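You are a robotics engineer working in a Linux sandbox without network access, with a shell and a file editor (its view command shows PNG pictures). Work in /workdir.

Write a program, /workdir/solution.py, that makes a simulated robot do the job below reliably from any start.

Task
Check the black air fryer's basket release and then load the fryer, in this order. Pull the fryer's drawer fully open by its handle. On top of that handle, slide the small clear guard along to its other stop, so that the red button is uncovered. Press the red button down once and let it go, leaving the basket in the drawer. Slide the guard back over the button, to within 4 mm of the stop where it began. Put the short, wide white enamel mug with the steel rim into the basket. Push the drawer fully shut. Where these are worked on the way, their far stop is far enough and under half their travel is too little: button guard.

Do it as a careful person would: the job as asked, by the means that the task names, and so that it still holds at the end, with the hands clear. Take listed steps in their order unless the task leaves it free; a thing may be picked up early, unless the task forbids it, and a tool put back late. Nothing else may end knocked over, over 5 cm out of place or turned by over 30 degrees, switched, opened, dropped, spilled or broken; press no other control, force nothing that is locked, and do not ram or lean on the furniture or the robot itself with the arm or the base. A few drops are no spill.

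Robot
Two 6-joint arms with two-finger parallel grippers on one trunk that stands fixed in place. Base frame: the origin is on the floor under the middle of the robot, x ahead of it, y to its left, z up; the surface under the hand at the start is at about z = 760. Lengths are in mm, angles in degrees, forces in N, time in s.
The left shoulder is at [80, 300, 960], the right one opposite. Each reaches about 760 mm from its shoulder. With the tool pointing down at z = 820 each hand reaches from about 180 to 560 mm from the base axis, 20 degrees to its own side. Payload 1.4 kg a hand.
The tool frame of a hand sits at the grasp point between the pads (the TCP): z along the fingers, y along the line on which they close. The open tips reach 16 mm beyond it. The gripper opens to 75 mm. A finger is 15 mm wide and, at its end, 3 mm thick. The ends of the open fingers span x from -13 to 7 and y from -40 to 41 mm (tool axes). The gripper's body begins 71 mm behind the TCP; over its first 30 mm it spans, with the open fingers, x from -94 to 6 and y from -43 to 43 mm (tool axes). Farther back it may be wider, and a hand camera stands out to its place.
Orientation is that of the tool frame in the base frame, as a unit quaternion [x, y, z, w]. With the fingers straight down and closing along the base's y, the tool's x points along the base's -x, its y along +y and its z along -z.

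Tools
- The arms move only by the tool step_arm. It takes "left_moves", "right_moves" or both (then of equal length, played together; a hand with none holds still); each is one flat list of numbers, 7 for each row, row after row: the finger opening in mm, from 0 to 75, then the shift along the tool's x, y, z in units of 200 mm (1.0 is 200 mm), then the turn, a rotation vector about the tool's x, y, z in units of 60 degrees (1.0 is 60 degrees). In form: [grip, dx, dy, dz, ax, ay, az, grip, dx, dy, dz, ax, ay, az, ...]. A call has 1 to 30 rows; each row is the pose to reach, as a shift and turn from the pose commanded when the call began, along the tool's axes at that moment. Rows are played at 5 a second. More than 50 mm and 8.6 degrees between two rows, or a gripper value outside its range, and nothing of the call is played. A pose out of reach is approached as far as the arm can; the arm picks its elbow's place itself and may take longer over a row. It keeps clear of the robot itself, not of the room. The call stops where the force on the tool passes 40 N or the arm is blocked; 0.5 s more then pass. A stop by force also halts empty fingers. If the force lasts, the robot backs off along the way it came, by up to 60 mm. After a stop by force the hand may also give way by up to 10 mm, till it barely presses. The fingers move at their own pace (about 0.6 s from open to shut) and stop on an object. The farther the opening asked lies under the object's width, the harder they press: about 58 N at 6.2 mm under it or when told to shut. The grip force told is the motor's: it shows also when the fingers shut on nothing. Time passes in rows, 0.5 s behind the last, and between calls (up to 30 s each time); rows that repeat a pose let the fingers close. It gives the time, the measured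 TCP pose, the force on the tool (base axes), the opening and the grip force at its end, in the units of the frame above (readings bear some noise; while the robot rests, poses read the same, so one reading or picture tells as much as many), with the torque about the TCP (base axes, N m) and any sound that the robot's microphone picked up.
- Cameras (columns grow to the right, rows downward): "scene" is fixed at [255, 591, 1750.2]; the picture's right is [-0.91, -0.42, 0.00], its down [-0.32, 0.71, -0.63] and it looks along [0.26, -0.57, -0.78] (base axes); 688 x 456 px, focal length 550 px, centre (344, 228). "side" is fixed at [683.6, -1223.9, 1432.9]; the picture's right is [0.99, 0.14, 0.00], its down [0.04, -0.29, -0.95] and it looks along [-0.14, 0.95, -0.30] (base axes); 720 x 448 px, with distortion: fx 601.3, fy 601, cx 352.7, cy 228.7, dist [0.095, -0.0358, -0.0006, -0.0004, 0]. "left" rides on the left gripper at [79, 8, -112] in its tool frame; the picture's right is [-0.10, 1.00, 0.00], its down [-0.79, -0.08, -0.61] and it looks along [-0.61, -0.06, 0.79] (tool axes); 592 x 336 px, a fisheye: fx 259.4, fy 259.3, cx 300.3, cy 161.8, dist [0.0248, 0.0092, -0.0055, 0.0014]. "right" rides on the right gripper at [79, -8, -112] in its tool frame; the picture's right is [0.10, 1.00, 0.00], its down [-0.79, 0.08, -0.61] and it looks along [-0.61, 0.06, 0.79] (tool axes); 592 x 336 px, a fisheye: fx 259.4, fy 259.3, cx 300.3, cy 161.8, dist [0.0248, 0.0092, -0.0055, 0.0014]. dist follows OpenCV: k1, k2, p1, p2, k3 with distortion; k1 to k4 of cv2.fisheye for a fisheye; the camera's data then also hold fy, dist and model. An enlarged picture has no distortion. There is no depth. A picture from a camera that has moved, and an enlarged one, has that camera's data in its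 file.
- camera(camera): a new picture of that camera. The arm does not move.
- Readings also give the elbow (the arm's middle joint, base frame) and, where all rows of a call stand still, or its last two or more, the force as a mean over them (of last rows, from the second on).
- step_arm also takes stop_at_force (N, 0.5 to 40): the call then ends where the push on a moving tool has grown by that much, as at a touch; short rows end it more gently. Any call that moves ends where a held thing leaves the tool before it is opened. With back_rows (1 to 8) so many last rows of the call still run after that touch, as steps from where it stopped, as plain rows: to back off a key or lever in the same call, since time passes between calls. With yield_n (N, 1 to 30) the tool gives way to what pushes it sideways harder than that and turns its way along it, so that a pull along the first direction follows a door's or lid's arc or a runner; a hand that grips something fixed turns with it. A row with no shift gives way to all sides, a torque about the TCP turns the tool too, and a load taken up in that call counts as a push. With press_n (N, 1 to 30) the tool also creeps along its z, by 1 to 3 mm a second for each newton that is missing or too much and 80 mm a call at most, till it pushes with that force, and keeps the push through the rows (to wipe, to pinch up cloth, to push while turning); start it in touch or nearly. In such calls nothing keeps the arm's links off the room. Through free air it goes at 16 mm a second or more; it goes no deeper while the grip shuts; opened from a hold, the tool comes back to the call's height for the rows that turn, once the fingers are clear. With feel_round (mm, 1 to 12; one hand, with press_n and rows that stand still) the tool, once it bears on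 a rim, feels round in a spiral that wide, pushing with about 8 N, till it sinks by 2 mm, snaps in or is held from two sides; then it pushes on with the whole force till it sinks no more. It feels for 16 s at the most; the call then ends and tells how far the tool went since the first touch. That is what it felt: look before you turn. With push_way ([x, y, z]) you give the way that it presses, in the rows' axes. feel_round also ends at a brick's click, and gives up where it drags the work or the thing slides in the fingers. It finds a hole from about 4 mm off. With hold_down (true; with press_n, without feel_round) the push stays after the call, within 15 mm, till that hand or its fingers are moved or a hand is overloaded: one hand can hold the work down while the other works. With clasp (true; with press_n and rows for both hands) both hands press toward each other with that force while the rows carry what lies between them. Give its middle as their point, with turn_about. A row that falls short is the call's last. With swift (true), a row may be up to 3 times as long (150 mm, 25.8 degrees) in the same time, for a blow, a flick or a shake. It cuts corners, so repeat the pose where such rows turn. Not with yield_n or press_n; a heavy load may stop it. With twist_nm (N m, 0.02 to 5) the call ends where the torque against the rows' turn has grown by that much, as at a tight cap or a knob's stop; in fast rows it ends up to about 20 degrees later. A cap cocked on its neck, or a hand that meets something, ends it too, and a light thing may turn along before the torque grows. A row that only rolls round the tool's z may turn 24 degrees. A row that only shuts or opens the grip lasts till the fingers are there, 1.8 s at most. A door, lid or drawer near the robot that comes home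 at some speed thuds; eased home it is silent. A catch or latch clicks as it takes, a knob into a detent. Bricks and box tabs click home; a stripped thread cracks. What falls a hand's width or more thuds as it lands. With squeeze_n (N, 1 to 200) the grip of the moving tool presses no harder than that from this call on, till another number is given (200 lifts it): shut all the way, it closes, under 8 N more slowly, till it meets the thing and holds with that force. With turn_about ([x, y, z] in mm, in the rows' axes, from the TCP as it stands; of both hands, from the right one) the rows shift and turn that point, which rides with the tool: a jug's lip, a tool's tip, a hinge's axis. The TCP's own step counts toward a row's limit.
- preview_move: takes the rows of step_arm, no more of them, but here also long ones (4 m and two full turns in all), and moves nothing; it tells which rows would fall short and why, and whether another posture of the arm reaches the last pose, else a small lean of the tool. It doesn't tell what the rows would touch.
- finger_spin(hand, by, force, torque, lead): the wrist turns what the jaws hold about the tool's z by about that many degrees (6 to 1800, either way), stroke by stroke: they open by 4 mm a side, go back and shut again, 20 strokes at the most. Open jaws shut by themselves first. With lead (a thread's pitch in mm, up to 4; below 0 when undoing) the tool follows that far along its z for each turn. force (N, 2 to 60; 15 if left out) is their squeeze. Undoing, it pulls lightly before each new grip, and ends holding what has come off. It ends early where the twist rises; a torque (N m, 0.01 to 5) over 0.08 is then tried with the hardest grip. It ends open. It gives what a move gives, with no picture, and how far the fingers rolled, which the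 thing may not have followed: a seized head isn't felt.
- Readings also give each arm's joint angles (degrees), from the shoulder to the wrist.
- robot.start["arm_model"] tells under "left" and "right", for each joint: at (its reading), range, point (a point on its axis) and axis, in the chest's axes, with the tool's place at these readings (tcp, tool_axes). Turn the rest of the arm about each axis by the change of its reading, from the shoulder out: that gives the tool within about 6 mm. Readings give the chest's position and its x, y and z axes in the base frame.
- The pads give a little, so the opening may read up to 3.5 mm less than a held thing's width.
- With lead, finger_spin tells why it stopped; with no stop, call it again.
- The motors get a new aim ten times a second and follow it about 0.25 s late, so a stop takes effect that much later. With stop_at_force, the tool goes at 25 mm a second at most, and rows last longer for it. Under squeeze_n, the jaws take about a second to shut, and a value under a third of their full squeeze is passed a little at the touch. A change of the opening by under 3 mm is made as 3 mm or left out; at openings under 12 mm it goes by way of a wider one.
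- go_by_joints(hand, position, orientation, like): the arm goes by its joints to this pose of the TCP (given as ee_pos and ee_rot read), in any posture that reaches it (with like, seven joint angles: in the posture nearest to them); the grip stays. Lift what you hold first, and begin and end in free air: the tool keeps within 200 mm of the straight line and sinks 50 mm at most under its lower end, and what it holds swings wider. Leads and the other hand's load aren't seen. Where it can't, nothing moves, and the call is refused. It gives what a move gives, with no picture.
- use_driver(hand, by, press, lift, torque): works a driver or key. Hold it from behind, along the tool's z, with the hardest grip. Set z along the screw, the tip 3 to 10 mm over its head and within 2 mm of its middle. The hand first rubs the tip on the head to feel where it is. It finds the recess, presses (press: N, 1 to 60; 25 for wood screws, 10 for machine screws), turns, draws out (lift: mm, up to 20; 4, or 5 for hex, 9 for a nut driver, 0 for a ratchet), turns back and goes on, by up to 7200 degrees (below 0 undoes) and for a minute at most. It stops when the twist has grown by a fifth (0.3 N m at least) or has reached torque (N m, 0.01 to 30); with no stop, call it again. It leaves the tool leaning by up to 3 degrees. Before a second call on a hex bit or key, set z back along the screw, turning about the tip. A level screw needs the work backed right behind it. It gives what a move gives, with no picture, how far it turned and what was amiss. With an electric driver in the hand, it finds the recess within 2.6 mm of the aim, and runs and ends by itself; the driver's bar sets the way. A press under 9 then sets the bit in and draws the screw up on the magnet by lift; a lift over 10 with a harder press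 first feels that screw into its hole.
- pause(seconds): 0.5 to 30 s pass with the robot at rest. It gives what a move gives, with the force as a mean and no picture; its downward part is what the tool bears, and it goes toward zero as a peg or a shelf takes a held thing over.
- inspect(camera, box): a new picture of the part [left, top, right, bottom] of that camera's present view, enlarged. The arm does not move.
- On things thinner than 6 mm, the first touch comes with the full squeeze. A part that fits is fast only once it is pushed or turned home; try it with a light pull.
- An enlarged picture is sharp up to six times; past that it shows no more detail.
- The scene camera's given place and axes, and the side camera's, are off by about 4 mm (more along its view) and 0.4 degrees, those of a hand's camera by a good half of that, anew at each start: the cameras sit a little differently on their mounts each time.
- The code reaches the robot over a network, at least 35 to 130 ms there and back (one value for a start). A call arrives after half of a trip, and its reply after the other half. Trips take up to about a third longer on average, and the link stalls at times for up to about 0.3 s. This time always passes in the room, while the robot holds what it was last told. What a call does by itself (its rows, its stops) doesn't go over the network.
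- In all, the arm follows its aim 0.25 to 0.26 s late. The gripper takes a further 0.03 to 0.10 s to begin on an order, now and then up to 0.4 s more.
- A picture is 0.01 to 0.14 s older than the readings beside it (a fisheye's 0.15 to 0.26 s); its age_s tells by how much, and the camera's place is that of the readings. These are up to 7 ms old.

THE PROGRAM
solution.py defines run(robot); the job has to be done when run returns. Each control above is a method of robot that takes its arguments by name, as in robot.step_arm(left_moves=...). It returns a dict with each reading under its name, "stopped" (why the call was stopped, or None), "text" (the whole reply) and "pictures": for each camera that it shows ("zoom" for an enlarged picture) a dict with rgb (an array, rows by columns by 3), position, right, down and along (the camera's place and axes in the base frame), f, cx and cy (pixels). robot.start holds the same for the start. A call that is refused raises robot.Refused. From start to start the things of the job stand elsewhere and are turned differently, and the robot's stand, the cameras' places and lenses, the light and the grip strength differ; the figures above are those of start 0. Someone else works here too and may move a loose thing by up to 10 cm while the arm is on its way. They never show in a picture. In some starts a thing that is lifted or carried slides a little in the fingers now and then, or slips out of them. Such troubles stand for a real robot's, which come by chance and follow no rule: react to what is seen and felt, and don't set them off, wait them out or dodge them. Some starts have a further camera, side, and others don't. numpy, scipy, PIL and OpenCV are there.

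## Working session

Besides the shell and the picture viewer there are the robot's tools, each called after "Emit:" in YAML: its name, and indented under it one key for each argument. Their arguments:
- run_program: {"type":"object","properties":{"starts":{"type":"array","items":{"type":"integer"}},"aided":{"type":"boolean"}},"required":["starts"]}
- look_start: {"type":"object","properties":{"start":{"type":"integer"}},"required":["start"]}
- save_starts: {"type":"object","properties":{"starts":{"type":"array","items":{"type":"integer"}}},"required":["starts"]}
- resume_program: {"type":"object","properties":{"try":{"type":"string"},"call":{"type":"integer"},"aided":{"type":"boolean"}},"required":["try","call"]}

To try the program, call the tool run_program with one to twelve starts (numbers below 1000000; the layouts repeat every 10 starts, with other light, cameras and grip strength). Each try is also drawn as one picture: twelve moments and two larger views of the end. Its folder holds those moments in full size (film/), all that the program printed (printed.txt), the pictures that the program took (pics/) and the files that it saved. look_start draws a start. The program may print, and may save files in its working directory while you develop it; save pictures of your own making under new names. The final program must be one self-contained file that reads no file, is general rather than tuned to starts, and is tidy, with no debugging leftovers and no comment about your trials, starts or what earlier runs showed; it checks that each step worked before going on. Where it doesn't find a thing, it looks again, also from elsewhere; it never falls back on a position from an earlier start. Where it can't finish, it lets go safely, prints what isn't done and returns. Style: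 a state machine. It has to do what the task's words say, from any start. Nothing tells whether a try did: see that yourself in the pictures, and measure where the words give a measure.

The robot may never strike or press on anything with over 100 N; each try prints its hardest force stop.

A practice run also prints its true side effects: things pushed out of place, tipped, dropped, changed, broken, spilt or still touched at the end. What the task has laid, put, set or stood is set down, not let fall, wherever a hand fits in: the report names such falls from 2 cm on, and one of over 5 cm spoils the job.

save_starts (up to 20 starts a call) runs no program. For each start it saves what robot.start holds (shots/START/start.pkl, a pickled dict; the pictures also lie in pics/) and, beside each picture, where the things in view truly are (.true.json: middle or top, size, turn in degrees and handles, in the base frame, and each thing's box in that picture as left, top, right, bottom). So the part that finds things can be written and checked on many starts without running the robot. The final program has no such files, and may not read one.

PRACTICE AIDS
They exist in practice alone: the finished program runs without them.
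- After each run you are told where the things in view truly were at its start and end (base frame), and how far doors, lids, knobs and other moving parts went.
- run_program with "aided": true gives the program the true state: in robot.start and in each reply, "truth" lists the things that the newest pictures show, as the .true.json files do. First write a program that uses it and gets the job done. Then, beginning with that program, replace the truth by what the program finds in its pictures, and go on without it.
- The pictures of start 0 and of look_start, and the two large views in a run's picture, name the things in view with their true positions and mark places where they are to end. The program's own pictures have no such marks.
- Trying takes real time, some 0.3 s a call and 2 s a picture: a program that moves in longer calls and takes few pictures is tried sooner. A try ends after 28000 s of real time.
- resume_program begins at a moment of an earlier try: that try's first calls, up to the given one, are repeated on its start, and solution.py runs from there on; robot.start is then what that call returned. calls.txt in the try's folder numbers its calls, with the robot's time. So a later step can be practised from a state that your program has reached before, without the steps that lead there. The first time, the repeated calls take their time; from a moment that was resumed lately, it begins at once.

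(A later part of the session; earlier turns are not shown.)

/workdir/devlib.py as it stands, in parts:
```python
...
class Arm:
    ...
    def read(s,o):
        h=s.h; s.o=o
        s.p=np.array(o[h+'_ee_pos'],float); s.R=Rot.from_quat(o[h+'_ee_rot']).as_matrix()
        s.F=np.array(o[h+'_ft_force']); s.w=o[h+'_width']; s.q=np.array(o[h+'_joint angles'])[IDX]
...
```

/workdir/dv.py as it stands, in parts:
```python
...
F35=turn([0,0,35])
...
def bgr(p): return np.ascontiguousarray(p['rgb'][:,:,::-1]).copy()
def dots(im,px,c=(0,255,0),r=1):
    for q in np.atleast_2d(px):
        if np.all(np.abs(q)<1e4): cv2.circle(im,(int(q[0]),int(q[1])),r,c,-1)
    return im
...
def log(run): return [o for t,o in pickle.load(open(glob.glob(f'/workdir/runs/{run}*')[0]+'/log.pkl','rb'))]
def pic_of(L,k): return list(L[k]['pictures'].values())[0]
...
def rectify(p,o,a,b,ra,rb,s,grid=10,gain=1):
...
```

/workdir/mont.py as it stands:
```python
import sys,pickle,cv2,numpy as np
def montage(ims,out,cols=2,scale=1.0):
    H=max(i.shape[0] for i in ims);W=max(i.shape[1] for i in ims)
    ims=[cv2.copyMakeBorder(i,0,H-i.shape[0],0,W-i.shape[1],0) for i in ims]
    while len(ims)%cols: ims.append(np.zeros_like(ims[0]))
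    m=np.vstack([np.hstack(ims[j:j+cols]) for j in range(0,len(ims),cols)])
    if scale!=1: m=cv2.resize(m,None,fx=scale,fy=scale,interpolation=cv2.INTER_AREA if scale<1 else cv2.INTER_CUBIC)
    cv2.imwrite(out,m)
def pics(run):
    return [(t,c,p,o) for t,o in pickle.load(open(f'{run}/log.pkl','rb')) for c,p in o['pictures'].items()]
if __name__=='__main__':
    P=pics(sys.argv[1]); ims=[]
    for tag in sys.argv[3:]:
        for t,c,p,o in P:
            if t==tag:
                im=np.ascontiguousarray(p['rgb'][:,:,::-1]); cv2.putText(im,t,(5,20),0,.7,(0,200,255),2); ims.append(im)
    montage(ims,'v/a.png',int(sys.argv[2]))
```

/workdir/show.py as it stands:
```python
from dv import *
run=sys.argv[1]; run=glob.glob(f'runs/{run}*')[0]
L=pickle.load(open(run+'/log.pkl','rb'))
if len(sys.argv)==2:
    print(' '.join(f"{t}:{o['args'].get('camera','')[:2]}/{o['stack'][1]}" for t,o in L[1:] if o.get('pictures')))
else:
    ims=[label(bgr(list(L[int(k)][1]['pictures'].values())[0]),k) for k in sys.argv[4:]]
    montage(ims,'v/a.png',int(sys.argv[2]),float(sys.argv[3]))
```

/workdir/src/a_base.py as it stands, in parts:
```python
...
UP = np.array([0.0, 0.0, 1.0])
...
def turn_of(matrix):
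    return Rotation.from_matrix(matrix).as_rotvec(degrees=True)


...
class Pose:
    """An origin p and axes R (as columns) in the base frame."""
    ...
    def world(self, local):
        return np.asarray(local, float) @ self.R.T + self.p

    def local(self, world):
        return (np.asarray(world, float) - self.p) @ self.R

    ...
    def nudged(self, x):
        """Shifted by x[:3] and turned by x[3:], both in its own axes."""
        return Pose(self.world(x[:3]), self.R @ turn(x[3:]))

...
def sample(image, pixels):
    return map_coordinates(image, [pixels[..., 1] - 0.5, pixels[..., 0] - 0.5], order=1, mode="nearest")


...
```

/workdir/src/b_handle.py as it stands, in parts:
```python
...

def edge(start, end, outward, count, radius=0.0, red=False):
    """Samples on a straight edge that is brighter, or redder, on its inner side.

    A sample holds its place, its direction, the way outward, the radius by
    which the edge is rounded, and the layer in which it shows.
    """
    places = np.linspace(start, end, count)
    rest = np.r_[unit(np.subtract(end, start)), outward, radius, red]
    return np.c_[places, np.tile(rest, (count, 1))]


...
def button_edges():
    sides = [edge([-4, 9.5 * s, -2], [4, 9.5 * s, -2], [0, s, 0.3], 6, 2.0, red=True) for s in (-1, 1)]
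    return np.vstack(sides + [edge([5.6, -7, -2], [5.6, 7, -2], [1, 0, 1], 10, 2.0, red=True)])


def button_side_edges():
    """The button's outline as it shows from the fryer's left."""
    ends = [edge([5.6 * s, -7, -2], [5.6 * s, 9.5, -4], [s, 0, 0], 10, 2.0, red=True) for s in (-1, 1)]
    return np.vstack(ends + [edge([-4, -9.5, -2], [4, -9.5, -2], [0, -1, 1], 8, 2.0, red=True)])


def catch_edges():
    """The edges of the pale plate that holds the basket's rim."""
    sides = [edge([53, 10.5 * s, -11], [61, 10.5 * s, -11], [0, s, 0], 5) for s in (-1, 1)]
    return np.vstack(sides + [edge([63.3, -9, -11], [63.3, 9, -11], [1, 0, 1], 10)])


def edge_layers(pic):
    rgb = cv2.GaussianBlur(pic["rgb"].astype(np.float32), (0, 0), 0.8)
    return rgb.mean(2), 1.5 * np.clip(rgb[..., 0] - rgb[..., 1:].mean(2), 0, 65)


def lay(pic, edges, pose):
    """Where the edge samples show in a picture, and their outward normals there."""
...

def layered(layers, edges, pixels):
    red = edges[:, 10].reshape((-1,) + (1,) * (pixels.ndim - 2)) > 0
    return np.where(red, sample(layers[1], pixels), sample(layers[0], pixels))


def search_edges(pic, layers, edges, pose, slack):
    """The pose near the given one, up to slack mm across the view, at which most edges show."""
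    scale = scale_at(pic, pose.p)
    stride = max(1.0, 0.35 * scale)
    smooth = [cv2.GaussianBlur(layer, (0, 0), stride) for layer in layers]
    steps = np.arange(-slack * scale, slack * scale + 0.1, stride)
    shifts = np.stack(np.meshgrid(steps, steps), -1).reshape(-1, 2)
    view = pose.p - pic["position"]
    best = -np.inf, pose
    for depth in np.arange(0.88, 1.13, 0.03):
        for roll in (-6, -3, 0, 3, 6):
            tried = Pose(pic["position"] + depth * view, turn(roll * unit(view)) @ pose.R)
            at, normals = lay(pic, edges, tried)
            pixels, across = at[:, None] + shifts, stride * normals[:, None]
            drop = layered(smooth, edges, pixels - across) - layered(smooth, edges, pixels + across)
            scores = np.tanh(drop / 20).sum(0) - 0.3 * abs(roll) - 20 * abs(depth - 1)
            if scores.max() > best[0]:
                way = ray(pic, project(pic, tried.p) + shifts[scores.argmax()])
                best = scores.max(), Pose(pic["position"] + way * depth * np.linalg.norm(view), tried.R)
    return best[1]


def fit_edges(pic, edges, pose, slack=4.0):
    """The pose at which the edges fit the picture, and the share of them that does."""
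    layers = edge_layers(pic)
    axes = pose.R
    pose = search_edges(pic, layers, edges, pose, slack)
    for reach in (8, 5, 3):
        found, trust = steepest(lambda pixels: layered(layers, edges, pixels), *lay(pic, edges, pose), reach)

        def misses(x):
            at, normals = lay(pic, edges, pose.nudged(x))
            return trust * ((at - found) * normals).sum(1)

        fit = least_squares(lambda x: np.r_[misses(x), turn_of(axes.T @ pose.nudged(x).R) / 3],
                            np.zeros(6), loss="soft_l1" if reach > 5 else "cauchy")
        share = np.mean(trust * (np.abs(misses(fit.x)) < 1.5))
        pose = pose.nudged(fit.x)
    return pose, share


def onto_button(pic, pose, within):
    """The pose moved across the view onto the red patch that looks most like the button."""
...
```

```bash
cd /workdir && cat runs/012_start6/out.txt | cut -c1-260; python3 show.py 012
```

```text
  1 == survey
  2 lens left [ 0.4 -0.1 -1.6] || 0.0 0.0 -0.0 [579.0, 119.0, 950.0] [[343.0, -131.0, 799.0], 0]
  4 lens right [-5.5  0.4  3.5]
  8 fryer [569.6 124.1 955. ] 35.41
  8 == check_mug
 10 votes scene 0.70 [ 325.2 -131.   837. ] 25.00 15.79
 11 votes side 0.67 [ 326.7 -128.   837. ] 20.00 28.68
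 15 wide right 0.57 [ 334.7 -132.   837. ]
 16 rim [ 326.  -137.6  850.5] [-0.3 -0.9 -0. ] 0.79
 16 mug [ 326.  -137.6  837. ] 20.00 True
 16 == open_drawer
 22 sight right [ 7.9  0.4 -2.2] [-0.5 -1.4  1.5] 0.92
 26 grip 35.00
 35 crack False 10.34 [5.7 4.2 0. ] || 16.2 0.0 -0.0 [566.0, 109.0, 950.0] [[343.0, -131.0, 799.0], 0]
 56 pulled True [-236.2    2.6   -1.9] 15.08 [17.6 13.5 -2.2] || 235.0 0.0 -0.0 [387.0, -16.0, 950.0] [[343.0, -131.0, 799.0], 0]
 59 == open_guard
 63 sight right [ 0.2 -0.1  1.5] [-0.2  0.2 -0.5] 0.91
 67 sight right [ 0.  -0.4  0.2] [-0.1  0.1 -0. ] 0.96
 67 guard (0.00 1.51 3.70)
 70 sight right [0.2 0.1 0.4] [0.1 0.1 0.1] 0.97
 81 pinch 32.50 [-3.2  1.6 -3.8] || 235.0 0.1 -0.0 [387.0, -17.0, 950.0] [[343.0, -131.0, 799.0], 0]
 89 slid True 12.02 32.50 [-25.2   1.7  -3.8] || 235.0 22.0 -0.0 [387.0, -17.0, 950.0] [[343.0, -131.0, 799.0], 0]
 92 == open_guard
 97 sight right [-0.7 -0.3 -1.2] [-0.2  0.1  0. ] 0.97
 97 guard (1.00 0.45 4.84)
 97 == hold_handle
103 sight left [  0.3 -20.9   0.6] [11.7 -1.   2.6] 1.00
114 prop 18.20 [-38.8   3.3 -74.6] [-3.1  6.2  0.4] || 235.0 22.0 -0.0 [411.0, -50.0, 950.0] [[343.0, -131.0, 799.0], 0]
116 == press_button || 235.0 22.0 -0.0 [415.0, -57.0, 949.0] [[343.0, -131.0, 799.0], 0]
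121 sight right [ 0.2  0.5 -0.5] [ 1.1 -1.   9.3] 0.85 || 235.0 22.0 -0.0 [413.0, -58.0, 945.0] [[343.0, -131.0, 799.0], 0]
125 sight right [ 3.8  0.1 -4.5] [-0.4 -0.9 -0.5] 0.79 || 235.0 22.0 -0.0 [411.0, -59.0, 940.0] [[343.0, -131.0, 799.0], 0]
125 guard (0.50 0.44 5.12)
138 sight right [-0.1  1.4  0.7] [-0.1  0.7 -0. ] 0.96 || 235.0 22.0 -0.0 [411.0, -59.0, 941.0] [[343.0, -131.0, 799.0], 0]
142 sight right [ 0.2  0.  -1. ] [-0.1 -0.6 -0. ] 0.97
142 press -0.25 [-0.6 -0.7  4.2] -1.03 [4.6 3.1 3.2]
144 sight right [-0.  -0.1  1.2] [ 0. -0.  0.] 0.97 || 235.0 22.0 0.1 [411.0, -59.0, 940.0] [[343.0, -131.0, 799.0], 0]
144 press 0.00 [-0.7 -0.5  1.2] 0.17 [4.2 0.9 2.5]
146 sight right [ 0.  -0.3  0. ] [-0. -0. -0.] 0.97 || 235.0 22.0 1.4 [411.0, -59.0, 939.0] [[343.0, -131.0, 799.0], 0]
146 press 1.25 [-0.6 -0.7 -0.2] 1.77 [2.  1.5 3. ]
147 SOUND heard: click || 235.0 22.0 3.3 [411.0, -59.0, 937.0] [[343.0, -131.0, 799.0], 0]
148 sight right [ 0.2  0.1 -0.1] [ 0. -0.  0.] 0.97
148 press 3.25 [-0.5 -0.3 -2.2] 2.67 [3.  1.9 3.3]
150 sight right [ 0.1  0.  -0.2] [-0.1  0.  -0. ] 0.97 || 235.0 22.0 4.0 [411.0, -59.0, 936.0] [[343.0, -131.0, 799.0], 0]
150 press 4.00 [-0.7 -0.4 -2.6] 5.07 [3.3 1.7 5.2]
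152 sight right [ 0.   0.3 -0.3] [ 0.  0. -0.] 0.97 || 235.0 22.0 5.0 [411.0, -59.0, 935.0] [[343.0, -131.0, 799.0], 0]
152 press 5.00 [-0.8 -0.6 -3.7] 6.67 [3.2 1.5 4.6]
153 == shut_guard || 235.0 22.0 -0.0 [411.0, -59.0, 940.0] [[343.0, -131.0, 799.0], 0]
157 sight right [-0.7 -0.7  0.2] [ 0.2 -0.1  0.1] 0.78
157 guard (0.50 0.45 5.06)
159 sight right [ 0.8 -0.6 -1. ] [-0.2  0.1 -0.2] 0.90 || 235.0 22.0 -0.0 [410.0, -59.0, 940.0] [[343.0, -131.0, 799.0], 0]
160 pinch 0.00 [-21.1 -10.8   8.5]
162 pinch 0.00 [-20.5 -11.5   9.2]
164 pinch 0.50 [-20.7 -11.5   9.1] || 235.0 22.0 -0.0 [409.0, -59.0, 940.0] [[343.0, -131.0, 799.0], 0]
166 pinch 0.00 [-21.2 -11.4   8.8] || 235.0 22.0 -0.0 [409.0, -59.0, 939.0] [[343.0, -131.0, 799.0], 0]
169 == shut_guard
175 sight right [-1.6  2.4 -0.2] [-0.1 -0.2 -0.3] 0.86
175 guard (0.25 0.40 5.02)
177 sight right [ 0.4 -0.9 -0.9] [0.  0.  0.1] 0.90
178 pinch 0.00 [-18.8 -11.1   9.5] || 235.0 22.0 -0.0 [408.0, -59.0, 939.0] [[343.0, -131.0, 799.0], 0]
180 pinch 0.00 [-20.5 -11.2   7.8] || 235.0 22.0 -0.0 [408.0, -59.0, 938.0] [[343.0, -131.0, 799.0], 0]
182 pinch 0.30 [-21.4 -11.4   8.4]
184 pinch 0.00 [-21.  -11.4   8.5]
187 == shut_guard || 235.0 22.0 -0.0 [407.0, -59.0, 938.0] [[343.0, -131.0, 799.0], 0]
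192 sight right [-1.5  1.7 -0.7] [-0.2 -0.3 -0.4] 0.82
192 guard (0.25 0.43 4.98)
194 sight right [ 0.5 -0.4 -0.7] [-0.1  0.1 -0.1] 0.93 || 235.0 22.0 -0.0 [407.0, -59.0, 937.0] [[343.0, -131.0, 799.0], 0]
195 pinch 0.00 [-20.  -11.7   8.8] || 235.0 22.0 -0.0 [407.0, -58.0, 937.0] [[343.0, -131.0, 799.0], 0]
197 pinch 0.00 [-20.4 -11.5   8.4] || 235.0 22.0 -0.0 [406.0, -58.0, 937.0] [[343.0, -131.0, 799.0], 0]
199 pinch 0.00 [-20.6 -11.8   8.2]
201 pinch 0.00 [-20.8 -11.8   8.3]
204 == shut_guard
207 sight right [-0.4  0.7 -0.7] [ 0.1 -0.4 -0.1] 0.82
207 guard (0.50 0.48 4.99)
209 sight right [-0.2  0.3 -0.2] [0.1 0.2 0.1] 0.88 || 235.0 22.0 -0.0 [406.0, -58.0, 936.0] [[343.0, -131.0, 799.0], 0]
210 pinch 0.00 [-18.5 -11.7  10.5]
212 pinch 0.00 [-19.1 -11.7   9.6] || 235.0 22.0 -0.0 [405.0, -58.0, 936.0] [[343.0, -131.0, 799.0], 0]
214 pinch 0.00 [-19.  -11.4  10.1]
216 pinch 0.00 [-19.  -12.2  10.6]
219 == shut_guard
222 sight right [-0.9  0.5 -0.6] [-0.3 -0.3 -0.3] 0.80
222 guard (0.50 0.48 5.04)
224 sight right [ 0.2  0.4 -0.3] [0.2 0.2 0.1] 0.89 || 235.0 22.0 -0.0 [405.0, -58.0, 935.0] [[343.0, -131.0, 799.0], 0]
225 pinch 0.00 [-21.2 -12.5   8.4]
227 pinch 0.00 [-21.4 -12.8   8.8] || 235.0 22.0 -0.0 [404.0, -58.0, 935.0] [[343.0, -131.0, 799.0], 0]
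229 pinch 0.00 [-21.2 -12.2   8.4]
231 pinch 0.00 [-20.5 -12.6   8.8]
234 == shut_guard
237 sight right [-0.6  0.7 -0.2] [ 0.  -0.3 -0.1] 0.78
237 guard (0.25 0.47 5.01)
239 sight right [ 0.1 -0.1 -0.2] [-0.  0.  0.] 0.88
240 pinch 0.00 [-18.9 -11.8   9.8]
242 pinch 0.00 [-20.2 -12.3   8.8]
244 pinch 0.00 [-20.6 -12.3   8.2] || 235.0 22.0 -0.0 [403.0, -58.0, 935.0] [[343.0, -131.0, 799.0], 0]
246 pinch 0.00 [-20.9 -12.6   8.5] || 235.0 22.0 -0.0 [403.0, -58.0, 934.0] [[343.0, -131.0, 799.0], 0]
249 == shut_guard
253 sight right [-1.2  0.5 -0.4] [-0.1 -0.  -0.3] 0.82
253 guard (0.50 0.39 5.00)
255 sight right [ 0.3 -0.2 -0.1] [0.1 0.1 0.2] 0.88
256 pinch 0.00 [-19.4 -11.9  10.5]
258 pinch 0.00 [-19.5 -12.5  10.2]
260 pinch 0.00 [-20.5 -12.1   8.8]
262 pinch 0.00 [-20.1 -12.5   9.1]
265 == shut_guard
268 sight right [-0.4 -0.4 -0.1] [-0.1 -0.2 -0.2] 0.79
268 guard (0.75 0.46 5.04)
270 sight right [-0.1  0.7 -0.4] [0.1 0.1 0.2] 0.88
271 pinch 0.00 [-19.5 -12.9  10. ]
273 pinch 0.00 [-19.6 -13.1   9.8]
275 pinch 0.00 [-19.9 -13.    9.1] || 234.9 22.0 -0.0 [403.0, -58.0, 934.0] [[343.0, -131.0, 799.0], 0]
277 pinch 0.00 [-19.9 -12.9   9.2] || 235.0 22.0 -0.0 [403.0, -58.0, 934.0] [[343.0, -131.0, 799.0], 0]
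280 == shut_guard
284 sight right [-0.5 -0.   1. ] [-0.  -0.1 -0.1] 0.79
284 guard (0.25 0.39 5.06)
286 sight right [ 0.1 -0.5 -1. ] [-0.1  0.1  0. ] 0.89 || 235.0 22.0 -0.0 [402.0, -58.0, 934.0] [[343.0, -131.0, 799.0], 0]
287 pinch 0.00 [-20.5 -11.9   8.7] || 235.0 22.0 -0.0 [403.0, -58.0, 934.0] [[343.0, -131.0, 799.0], 0]
289 pinch 0.00 [-20.3 -12.1   9.1] || 235.0 22.0 -0.0 [403.0, -59.0, 934.0] [[343.0, -131.0, 799.0], 0]
291 pinch 0.00 [-20.2 -12.    9. ]
293 pinch 0.00 [-21.8 -11.8   8.8] || 235.0 22.0 -0.0 [403.0, -59.0, 935.0] [[343.0, -131.0, 799.0], 0]
296 == shut_guard
299 sight right [ 0.4 -0.9  0.5] [ 0. -0. -0.] 0.87
299 guard (0.75 0.49 4.96)
301 sight right [0.1 0.6 0. ] [0.2 0.1 0.2] 0.89
302 pinch 0.00 [-19.6 -12.6  10. ]
304 pinch 0.00 [-21.2 -12.2   8.2]
306 pinch 0.00 [-20.1 -13.2   9.1]
308 pinch 0.00 [-20.8 -12.9   8.2]
311 == shut_guard || 235.0 22.0 -0.0 [402.0, -59.0, 935.0] [[343.0, -131.0, 799.0], 0]
315 sight right [-0.8  0.5  0.5] [ 0.3 -0.1  0.1] 0.76
315 guard (0.50 0.44 5.07)
317 sight right [ 0.3 -0.6 -0.8] [-0.3  0.1 -0.1] 0.90
318 pinch 0.00 [-19.9 -11.1  10.3]
320 pinch 0.00 [-20.5 -11.8   9. ]
322 pinch 0.00 [-20.5 -11.5   9.1]
324 pinch 0.00 [-21.  -11.7   9. ]
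327 == shut_guard
331 sight right [-0.4  0.2  0.9] [-0.2 -0.  -0.2] 0.82
331 guard (0.50 0.43 4.99)
333 sight right [ 0.2 -0.2 -0.5] [0.2 0.  0.2] 0.89
334 pinch 0.00 [-19.  -12.5   9.8]
336 pinch 0.00 [-20.4 -12.2   8.7]
338 pinch 0.00 [-21.3 -11.7   8.6]
340 pinch 0.00 [-20.7 -12.2   8.9]
343 == shut_guard || 234.9 22.0 -0.0 [402.0, -59.0, 935.0] [[343.0, -131.0, 799.0], 0]
346 sight right [ 0.4 -0.5 -0.3] [-0.1 -0.1 -0.2] 0.84
346 guard (0.50 0.48 4.95)
348 sight right [-0.2  0.3  0.3] [0.  0.1 0.1] 0.89
349 pinch 0.00 [-18.8 -12.7  10. ] || 235.0 22.0 -0.0 [402.0, -59.0, 935.0] [[343.0, -131.0, 799.0], 0]
351 pinch 0.00 [-20.  -12.9   8. ]
353 pinch 0.00 [-20.1 -12.8   8.5]
355 pinch 0.00 [-19.3 -12.9   8.9]
358 == shut_guard
362 sight right [-0.4  0.2  1.1] [ 0. -0. -0.] 0.82
362 guard (0.75 0.44 4.95)
364 sight right [-0.1 -0.5 -0.7] [0.1 0.1 0.1] 0.88
365 pinch 0.00 [-18.6 -12.3  10.1] || 235.0 22.0 -0.0 [402.0, -60.0, 935.0] [[343.0, -131.0, 799.0], 0]
367 pinch 0.00 [-18.9 -11.7  10.4] || 235.0 22.0 -0.0 [403.0, -60.0, 936.0] [[343.0, -131.0, 799.0], 0]
369 pinch 0.00 [-18.9 -12.   10.6]
371 pinch 0.00 [-19.1 -12.3  10.8] || 235.0 22.0 -0.0 [402.0, -60.0, 936.0] [[343.0, -131.0, 799.0], 0]
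374 == shut_guard || 235.0 22.0 -0.0 [402.0, -60.0, 935.0] [[343.0, -131.0, 799.0], 0]
377 sight right [ 0.1 -0.8  0.4] [-0.2 -0.1 -0.2] 0.88 || 235.0 22.0 -0.0 [402.0, -60.0, 936.0] [[343.0, -131.0, 799.0], 0]
377 guard (1.00 0.48 4.96)
379 sight right [ 0.1  0.6 -0.1] [0.2 0.2 0.2] 0.89 || 235.0 22.0 -0.0 [402.0, -60.0, 935.0] [[343.0, -131.0, 799.0], 0]
380 pinch 0.00 [-19.1 -12.9  10.5] || 235.0 22.0 -0.0 [402.0, -60.0, 936.0] [[343.0, -131.0, 799.0], 0]
382 pinch 0.00 [-19.1 -13.2  10.2]
384 pinch 0.00 [-19.3 -12.5  10.5] || 235.0 22.0 -0.0 [403.0, -60.0, 936.0] [[343.0, -131.0, 799.0], 0]
386 pinch 0.00 [-19.6 -13.1  10.3]
389 == shut_guard || 234.9 22.0 -0.0 [402.0, -60.0, 936.0] [[343.0, -131.0, 799.0], 0]
392 sight right [ 0.2 -0.5  0.4] [-0.3 -0.1 -0.2] 0.85 || 235.0 22.0 -0.0 [402.0, -60.0, 936.0] [[343.0, -131.0, 799.0], 0]
392 guard (0.75 0.47 5.03)
394 sight right [-0.   0.3  0.1] [0.2 0.  0.2] 0.89
395 pinch 0.00 [-19.3 -13.    9.3]
397 pinch 0.00 [-19.8 -12.6   9.5]
399 pinch 0.00 [-20.7 -12.9   8.7] || 234.9 22.0 -0.0 [402.0, -60.0, 936.0] [[343.0, -131.0, 799.0], 0]
401 pinch 0.00 [-19.9 -12.7   8.7] || 235.0 22.0 -0.0 [402.0, -60.0, 936.0] [[343.0, -131.0, 799.0], 0]
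404 == shut_guard || 234.9 22.0 -0.0 [402.0, -60.0, 936.0] [[343.0, -131.0, 799.0], 0]
407 sight right [ 0.2 -0.3  0.1] [ 0.1 -0.  -0.1] 0.80
407 guard (0.75 0.48 5.09)
409 sight right [-0.6  0.3 -0. ] [-0.   0.1  0. ] 0.89
410 pinch 0.00 [-18.4 -12.7  10.4] || 234.9 22.0 -0.0 [403.0, -60.0, 936.0] [[343.0, -131.0, 799.0], 0]
412 pinch 0.00 [-18.5 -13.   10.4]
414 pinch 0.00 [-18.5 -12.8  10.3] || 235.0 22.0 -0.0 [403.0, -60.0, 936.0] [[343.0, -131.0, 799.0], 0]
416 pinch 0.00 [-18.8 -12.6  10.2] || 234.9 22.0 -0.0 [403.0, -60.0, 936.0] [[343.0, -131.0, 799.0], 0]
419 == shut_guard
422 sight right [ 0.3 -0.7  0.8] [-0.2 -0.1 -0.1] 0.87
422 guard (0.75 0.49 5.03)
424 sight right [-0.4  0.4 -0.6] [0.3 0.2 0.2] 0.89
425 pinch 0.00 [-18.2 -12.4  10.1]
427 pinch 0.00 [-18.1 -12.4  10.3]
429 pinch 0.20 [-19.7 -12.2   8.6]
431 pinch 0.00 [-20.1 -12.8   8.6] || 234.9 22.0 -0.0 [403.0, -60.0, 937.0] [[343.0, -131.0, 799.0], 0]
1:le/calibrate 3:ri/calibrate 7:sc/viewpoints 8:sc/viewpoints 9:sc/handle_votes 10:si/handle_votes 14:ri/sight_mug 15:ri/sight_mug 20:ri/sight_handle 21:ri/sight_handle 61:ri/sight_handle 62:ri/sight_handle 66:ri/sight_handle 69:ri/sight_handle 96:ri/sight_handle 101:le/sight_handle 102:le/sight_handle 107:le/hold_handle 112:le/hold_handle 119:ri/sight_handle 120:ri/sight_handle 124:ri/sight_handle 137:ri/sight_handle 141:ri/sight_handle 143:ri/sight_handle 145:ri/sight_handle 147:ri/sight_handle 149:ri/sight_handle 151:ri/sight_handle 156:ri/sight_handle 158:ri/sight_handle 174:ri/sight_handle 176:ri/sight_handle 191:ri/sight_handle 193:ri/sight_handle 206:ri/sight_handle 208:ri/sight_handle 221:ri/sight_handle 223:ri/sight_handle 236:ri/sight_handle 238:ri/sight_handle 252:ri/sight_handle 254:ri/sight_handle 267:ri/sight_handle 269:ri/sight_handle 283:ri/sight_handle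 285:ri/sight_handle 298:ri/sight_handle 300:ri/sight_handle 314:ri/sight_handle 316:ri/sight_handle 330:ri/sight_handle 332:ri/sight_handle 345:ri/sight_handle 347:ri/sight_handle 361:ri/sight_handle 363:ri/sight_handle 376:ri/sight_handle 378:ri/sight_handle 391:ri/sight_handle 393:ri/sight_handle 406:ri/sight_handle 408:ri/sight_handle 421:ri/sight_handle 423:ri/sight_handle
```

View /workdir/runs/012_start6/film.png

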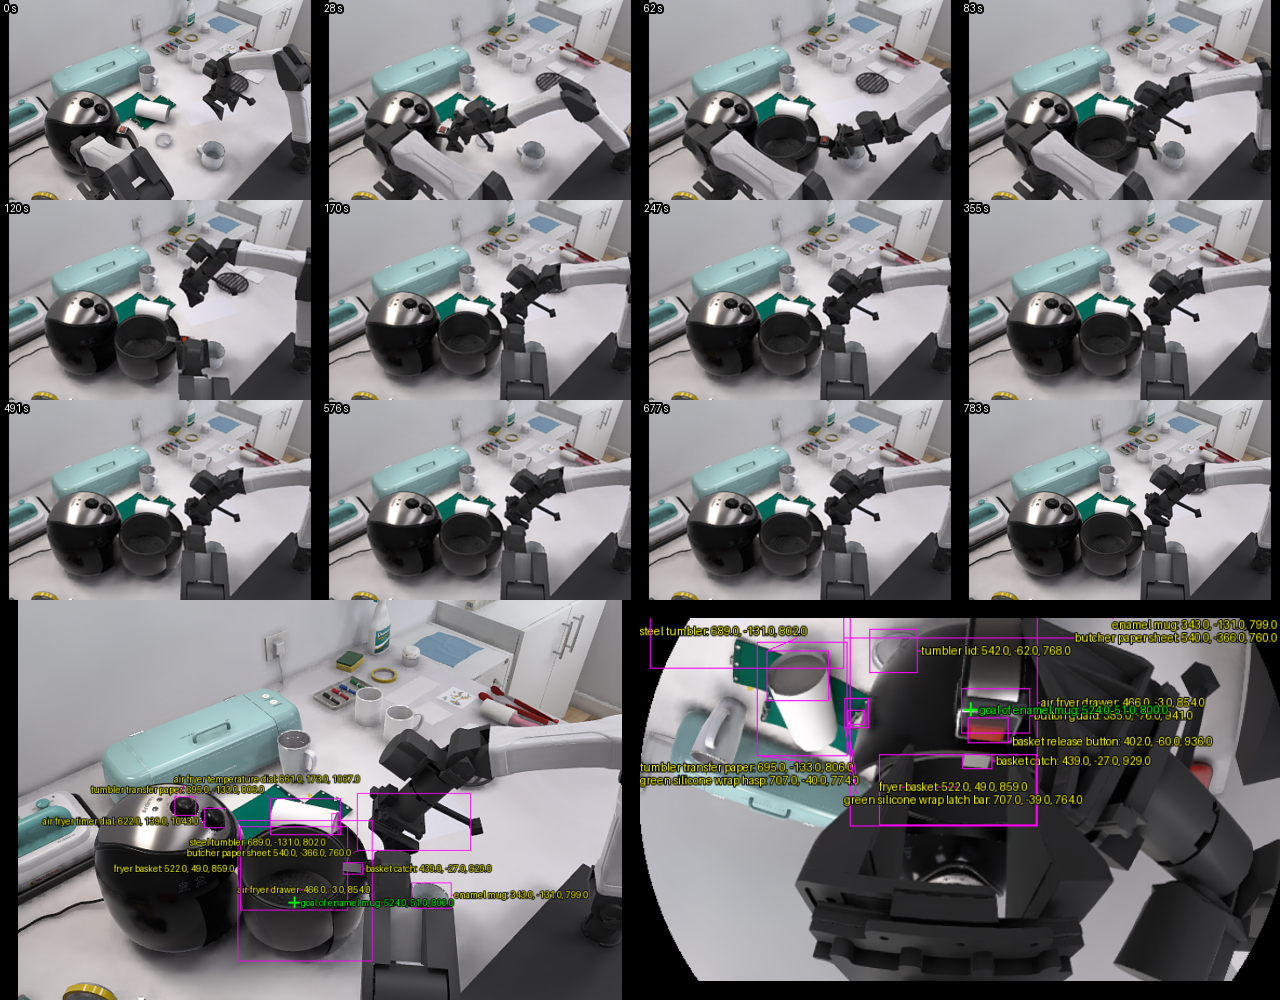

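```bash
cd /workdir && python3 show.py 012 3 0.7 101 102 107 112 156 158 && python3 - <<'E'
from dv import *
L=log('012')
for k in list(range(98,118))+list(range(156,162)):
    o=L[k]
    if 'left_ee_pos' in o:
        T={x['name']:x for x in (o.get('truth') or [])} if isinstance(o.get('truth'),list) else {x['name']:x for x in o['truth']['things']} if o.get('truth') else {}
        print(k,o['stack'][1:4],np.round(o['left_ee_pos'],1),o['left_ft_force'],o['left_width'],np.round(o['right_ee_pos'],1),o['right_ft_force'],T.get('basket release button',{}).get('centre'))
print(L[159]['text'])
print(L[160]['text'])
E
```

```text
98 ['fingers', 'hold_handle', 'run'] [ 355.7  352.3 1033.4] [2.8, 1.1, 1.8] 55.9 [ 453.9 -129.3 1032.6] [-3.9, -0.5, -2.3] [387.0, -17.0, 950.0]
99 ['follow', 'travel', 'come_over'] [ 324.8   22.9 1032.5] [2.3, -2.0, 2.0] 55.9 [ 454.  -129.3 1032.7] [-3.3, -1.2, -1.8] [387.0, -17.0, 950.0]
100 ['follow', 'move', 'come_over'] [ 324.3   23.3 1028.4] [2.6, -1.5, 1.4] 55.9 [ 454.1 -129.4 1032.7] [-4.2, -1.2, -1.7] [387.0, -17.0, 950.0]
103 ['follow', 'move', 'hold_handle'] [318.3 -12.6 940.1] [1.4, 1.4, 3.7] 55.9 [ 454.1 -129.4 1032.8] [-3.2, -1.6, -1.6] [387.0, -17.0, 950.0]
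104 ['follow', 'push', 'settle'] [321.  -16.6 927.5] [-0.1, 1.6, 2.5] 55.9 [ 454.2 -129.4 1032.8] [-3.9, -0.3, -1.4] [387.0, -17.0, 950.0]
105 ['follow', 'push', 'settle'] [321.1 -16.8 922.7] [-1.7, 2.5, 1.1] 55.9 [ 454.2 -129.4 1032.8] [-3.2, -1.3, -2.2] [387.0, -17.0, 950.0]
106 ['follow', 'push', 'settle'] [322.6 -19.4 925. ] [-3.2, 4.1, -0.3] 55.9 [ 454.2 -129.4 1032.9] [-3.0, -0.2, -1.5] [387.0, -17.0, 950.0]
108 ['follow', 'move', 'go'] [354.  -62.1 918.4] [-4.0, 5.9, 0.6] 55.9 [ 454.3 -129.3 1032.5] [-3.1, -1.0, -1.2] [407.0, -44.0, 950.0]
109 ['follow', 'push', 'settle'] [355.7 -65.  918.8] [-3.6, 6.5, -0.6] 55.9 [ 454.3 -129.3 1032.5] [-4.4, -0.4, -2.1] [409.0, -47.0, 950.0]
110 ['follow', 'push', 'settle'] [356.2 -66.2 919.2] [-4.1, 5.4, -0.6] 55.9 [ 454.3 -129.3 1032.5] [-3.1, 0.3, -1.5] [410.0, -48.0, 950.0]
111 ['follow', 'push', 'settle'] [356.3 -66.6 919.5] [-3.6, 5.6, -1.8] 55.9 [ 454.3 -129.3 1032.5] [-2.8, 0.1, -1.2] [410.0, -48.0, 950.0]
113 ['fingers', 'hold_handle', 'run'] [358.1 -65.1 919.2] [-3.1, 6.2, 0.4] 18.2 [ 454.4 -129.4 1032.6] [-3.1, -0.5, -1.3] [411.0, -50.0, 950.0]
114 ['follow', 'push', 'bear'] [362.5 -72.1 917.7] [-0.1, 3.1, 2.8] 18.0 [ 454.4 -129.4 1032.6] [-3.3, -1.3, -1.3] [416.0, -57.0, 950.0]
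115 ['follow', 'push', 'bear'] [362.3 -72.4 917.3] [-0.9, 2.9, 2.9] 18.0 [ 454.5 -129.4 1032.6] [-3.7, -0.2, -1.4] [415.0, -57.0, 949.0]
116 ['fingers', 'look_at_guard', 'press_button'] [362.3 -72.5 917.2] [0.1, 3.0, 2.8] 18.0 [ 454.5 -129.4 1032.6] [-3.1, -0.8, -1.3] [415.0, -57.0, 949.0]
117 ['follow', 'travel', 'come_over'] [362.2 -72.6 917.1] [-0.3, 1.8, 1.9] 18.0 [ 388.3  -46.4 1035. ] [6.5, -0.3, 3.3] [415.0, -57.0, 949.0]
157 ['follow', 'move', 'go'] [358.4 -73.4 907.9] [2.8, 0.5, -0.2] 17.3 [412.1 -76.1 980. ] [5.1, 2.0, 4.7] [410.0, -59.0, 940.0]
159 ['fingers', 'slide_guard', 'shut_guard'] [358.3 -73.3 907.7] [1.6, 0.2, -0.7] 17.3 [400.9 -80.6 969.7] [0.0, 0.5, 0.9] [410.0, -59.0, 940.0]
160 ['fingers', 'slide_guard', 'shut_guard'] [358.  -73.1 907.4] [1.2, 0.1, 0.1] 17.3 [404.3 -85.2 970. ] [0.9, -0.3, 0.9] [410.0, -59.0, 940.0]
161 ['fingers', 'slide_guard', 'shut_guard'] [358.  -73.1 907.6] [1.2, -0.1, -1.1] 17.3 [401.7 -80.9 970.3] [2.1, 0.0, 0.8] [410.0, -59.0, 940.0]
clock: 175.4
left_ee_pos: [358.3, -73.3, 907.7]
left_ee_rot: [0.266, 0.801, -0.292, 0.449]
left_ft_force: [1.6, 0.2, -0.7]
left_mean force: [1.6, 0.31, 0.0]
left_torque: [-0.3, 0.51, 0.02]
left_width: 17.3
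left_gripper_force: 44.6
left_joint angles: [49.5, 15.1, 0.0, 129.9, -29.7, 88.3, 13.8]
left_elbow: [117.9, 232.0, 1214.9]
right_ee_pos: [400.9, -80.6, 969.7]
right_ee_rot: [-0.369, 0.886, 0.104, 0.262]
right_ft_force: [0.0, 0.5, 0.9]
right_mean force: [0.75, 0.23, 0.63]
right_torque: [0.05, 0.02, -0.02]
right_width: 0.0
right_gripper_force: 24.2
right_joint angles: [31.2, 9.4, 0.0, 99.9, 38.6, 83.0, -12.0]
right_elbow: [113.9, -266.9, 1220.0]
right joints allow a turn about the tool's z of: [130.0, -110.0]
chest position: [0.2, -0.0, 960.1]
chest axes: [[1.0, 0.0, 0.0], [0.0, 1.0, 0.0], [0.0, 0.0, 1.0]]
clock: 177.2
left_ee_pos: [358.0, -73.1, 907.4]
left_ee_rot: [0.267, 0.801, -0.292, 0.449]
left_ft_force: [1.2, 0.1, 0.1]
left_mean force: [1.13, 0.7, -0.02]
left_torque: [-0.4, 0.45, 0.11]
left_width: 17.3
left_gripper_force: 44.4
left_joint angles: [49.5, 15.1, 0.0, 129.9, -29.7, 88.3, 13.8]
left_elbow: [117.9, 232.0, 1214.9]
right_ee_pos: [404.3, -85.2, 970.0]
right_ee_rot: [-0.365, 0.887, 0.094, 0.266]
right_ft_force: [0.9, -0.3, 0.9]
right_mean force: [1.27, -0.46, 0.72]
right_torque: [0.0, 0.04, -0.02]
right_width: 50.2
right_gripper_force: 0.2
right_joint angles: [30.8, 9.4, 0.0, 99.9, 38.5, 84.0, -12.2]
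right_elbow: [113.9, -268.1, 1219.9]
right joints allow a turn about the tool's z of: [130.0, -110.0]
chest position: [0.2, -0.0, 960.1]
chest axes: [[1.0, 0.0, 0.0], [0.0, 1.0, 0.0], [0.0, 0.0, 1.0]]
```

View /workdir/v/a.png

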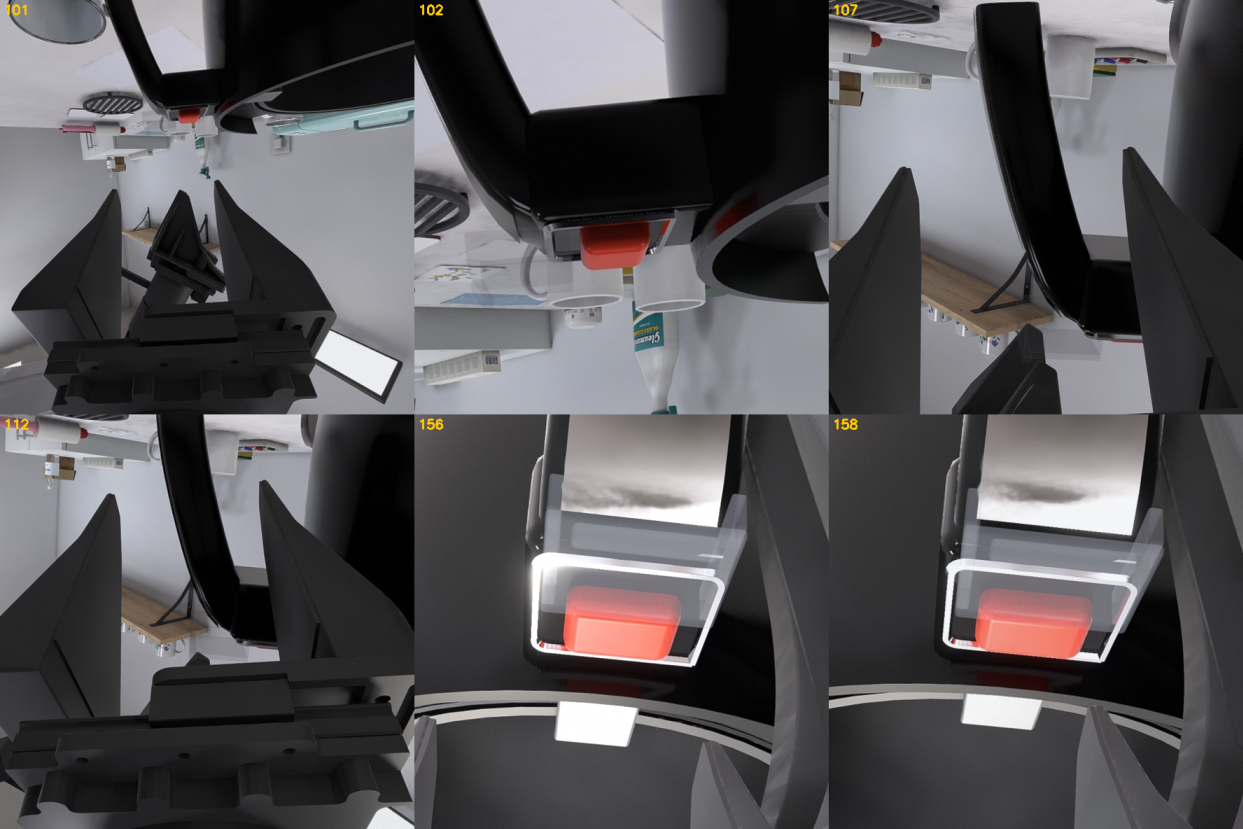

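```bash
cd /workdir
cat > t_side.py <<'E'
from dv import *
L=log('012')
H=Pose([387,-16.5,955],F35)
ims=[]
for k in (101,102):
    p=pic_of(L,k)
    g=onto_button(p,H,90); print(k,H.local(g.p),H.local(p['position']))
    ims.append(rectify(p,g.world([0,19,0]),g.R[:,0],UP,(-70,40),(-110,15),4.5,gain=1.8))
for k in (107,):
    p=pic_of(L,k); print(k,H.local(p['position']))
    ims.append(rectify(p,H.world([0,19,0]),H.R[:,0],UP,(-70,40),(-110,15),4.5,gain=1.8))
montage(ims,'v/a.png',3,1)
E
python3 t_side.py; python3 show.py 010
```

```text
101 [-7.68 -4.34 18.64] [-22.12 204.47  47.4 ]
102 [-7.74 -4.29 18.3 ] [-22.12 204.47  47.4 ]
107 [-69.73 167.85 -62.9 ]
1:le/calibrate 2:ri/calibrate 7:ri/look_mug 8:sc/run 11:ri/sight_handle 12:ri/sight_handle 15:ri/explore 52:ri/sight_handle 53:ri/sight_handle 57:ri/sight_handle 60:ri/sight_handle 73:ri/sight_handle 76:le/sight_handle 77:le/sight_handle 81:le/explore 84:le/explore 89:ri/sight_handle 94:ri/sight_handle 96:si/run 98:ri/sight_handle 100:ri/sight_handle 102:ri/sight_handle 104:ri/sight_handle 106:ri/sight_handle 108:ri/sight_handle 110:ri/sight_handle 112:ri/sight_handle 114:ri/sight_handle 116:ri/sight_handle 123:ri/sight_handle
```

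View /workdir/v/a.png

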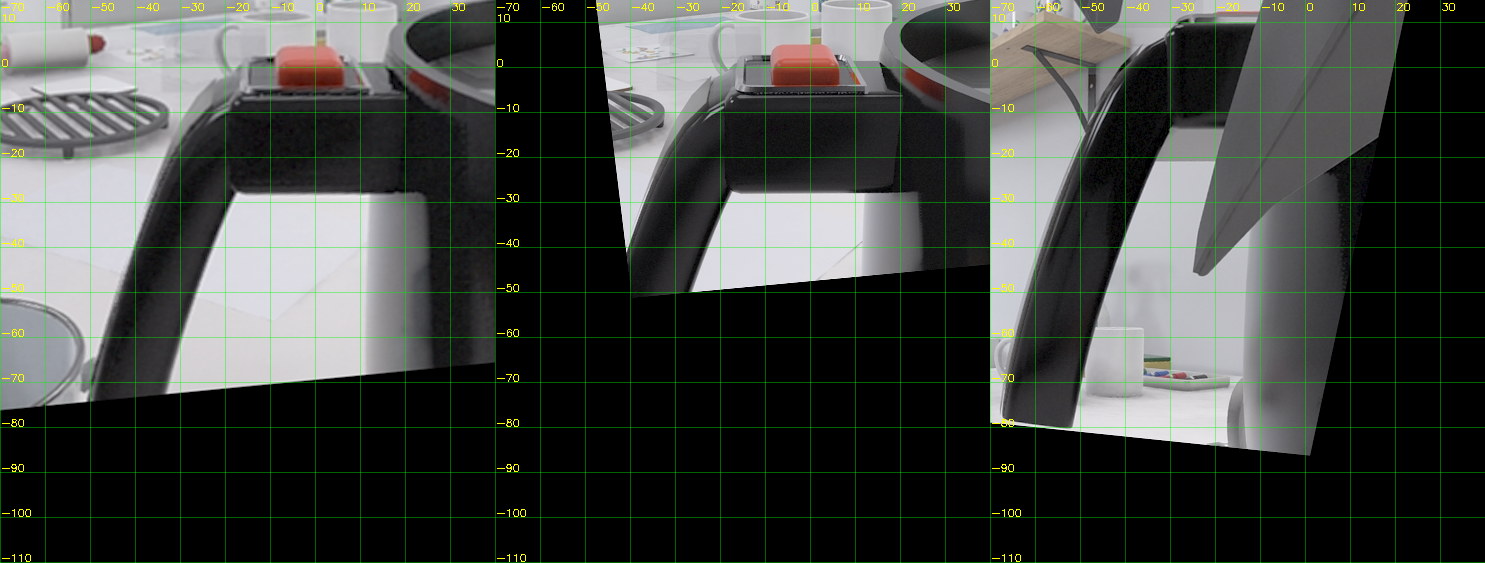

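```bash
cd /workdir && python3 - <<'E'
s=open('src/b_handle.py').read()
s=s.replace('''def edge(start, end, outward, count, radius=0.0, red=False):
    """Samples on a straight edge that is brighter, or redder, on its inner side.
''','''BRIGHT, RED, DARK = range(3)


def edge(start, end, outward, count, radius=0.0, layer=BRIGHT):
    """Samples on a straight edge that is brighter, redder or darker on its inner side.
''').replace("outward, radius, red]","outward, radius, layer]").replace("red=True","RED")
old=s[s.index('def button_side_edges'):s.index('def catch_edges')]
s=s.replace(old,'''def grip_edges():
    """The outline of the handle's black grip as it shows from the fryer's left."""
    outer = [(-30.5, -19), (-35, -28), (-43.3, -50), (-49.3, -70), (-53.3, -92)]
    inner = [(-19.7, -32), (-28.3, -50), (-33.7, -70), (-37.8, -92)]
    edges = [edge([a[0], 16, a[1]], [b[0], 16, b[1]], [s, 0, 0], 6, layer=DARK)
             for s, line in ((-1, outer), (1, inner)) for a, b in zip(line, line[1:])]
    return np.vstack(edges + [edge([-51, 16, -95.5], [-41, 16, -95.5], [0, 0, -1], 8, layer=DARK),
                              edge([-16, 19, -29], [-4, 19, -29], [0, 0, -1], 8, layer=DARK)])


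''')
s=s.replace('''    return rgb.mean(2), 1.5 * np.clip(rgb[..., 0] - rgb[..., 1:].mean(2), 0, 65)
''','''    light = rgb.mean(2)
    return light, 1.5 * np.clip(rgb[..., 0] - rgb[..., 1:].mean(2), 0, 65), -np.minimum(light, np.median(light))
''')
old=s[s.index('def layered'):s.index('def search_edges')]
s=s.replace(old,'''def layered(layers, edges, pixels):
    """The value at each sample's pixels, in that sample's layer."""
    values = np.zeros(pixels.shape[:-1])
    for index, layer in enumerate(layers):
        values[edges[:, 10] == index] = sample(layer, pixels[edges[:, 10] == index])
    return values


''')
s=s.replace('''def fit_edges(pic, edges, pose, slack=4.0):
    """The pose at which the edges fit the picture, and the share of them that does."""''','''def fit_edges(pic, edges, pose, slack=4.0, sway=3.0):
    """The pose at which the edges fit the picture, and the share of them that does.

    The given pose may be off by slack mm across the view and by about sway degrees.
    """''').replace("pose.nudged(x).R) / 3]","pose.nudged(x).R) / sway]")
s=s.replace("stride = max(1.0, 0.35 * scale)","stride = max(1.0, 0.09 * slack * scale)")
open('src/b_handle.py','w').write(s)
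E
cat > t_side.py <<'E'
from dv import *
ims=[]
for run,k,H in (('012',107,Pose([387,-16.5,955],F35)),('012',101,Pose([387,-16.5,955],F35)),('010',81,Pose([387,-16.5,955],F35)),('010',84,Pose([387,-16.5,955],F35))):
    L=log(run); p=pic_of(L,k); E_=grip_edges()
    for off in ([0,0,0],[-10,8,15],[-15,-10,10]):
        t=time.time(); f,sh=fit_edges(p,E_,H.nudged(np.r_[off,0,0,0]),20,0.5)
        print(run,k,H.local(f.p),turn_of(H.R.T@f.R),round(sh,2),round(time.time()-t,2),'cam',f.local(p['position']))
    ims.append(dots(bgr(p),lay(p,E_,f)[0],r=2))
montage(ims,'v/a.png',4,.6)
E
python3 t_side.py
```

```text
012 107 [-32.49 136.68 -29.75] [ 0.  0. -0.] 0.03 0.2 cam [-37.24  31.17 -33.15]
012 107 [-8.55 -1.04 10.38] [ 9.03  4.03 -0.11] 0.55 0.17 cam [ -55.28  154.86 -102.97]
012 107 [-8.94  3.66 13.73] [ 0.19  3.06 -0.08] 0.6 0.16 cam [-56.82 163.85 -80.32]
012 101 [-7.29 10.31 24.53] [-0.02 -1.36  0.04] 0.66 0.18 cam [-14.16 194.16  23.29]
012 101 [-7.25  9.78 24.37] [-0.06 -1.25  0.05] 0.66 0.17 cam [-14.19 194.67  23.55]
012 101 [-7.26  9.67 24.34] [-0.07 -1.25  0.06] 0.66 0.17 cam [-14.16 194.78  23.6 ]
010 81 [-19.91  22.8   10.57] [ 0.1   2.75 -0.04] 0.61 0.17 cam [ -10.87  181.4  -118.64]
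010 81 [-34.39   6.47   9.99] [  0.16   2.46 -32.07] 0.62 0.19 cam [-101.82  167.77 -119.91]
010 81 [-36.43 -19.89  20.65] [-0.12 -1.58  0.01] 0.46 0.17 cam [  -3.35  224.56 -127.23]
010 84 [-24.59   7.62  11.18] [-0.24  0.57  0.11] 0.57 0.17 cam [  -9.48  137.26 -117.62]
010 84 [-24.38   8.25  10.66] [-0.3   0.69  0.07] 0.57 0.16 cam [  -9.55  136.75 -116.97]
010 84 [-24.41   8.17  10.7 ] [-0.28  0.67  0.07] 0.57 0.16 cam [  -9.56  136.79 -117.06]
```

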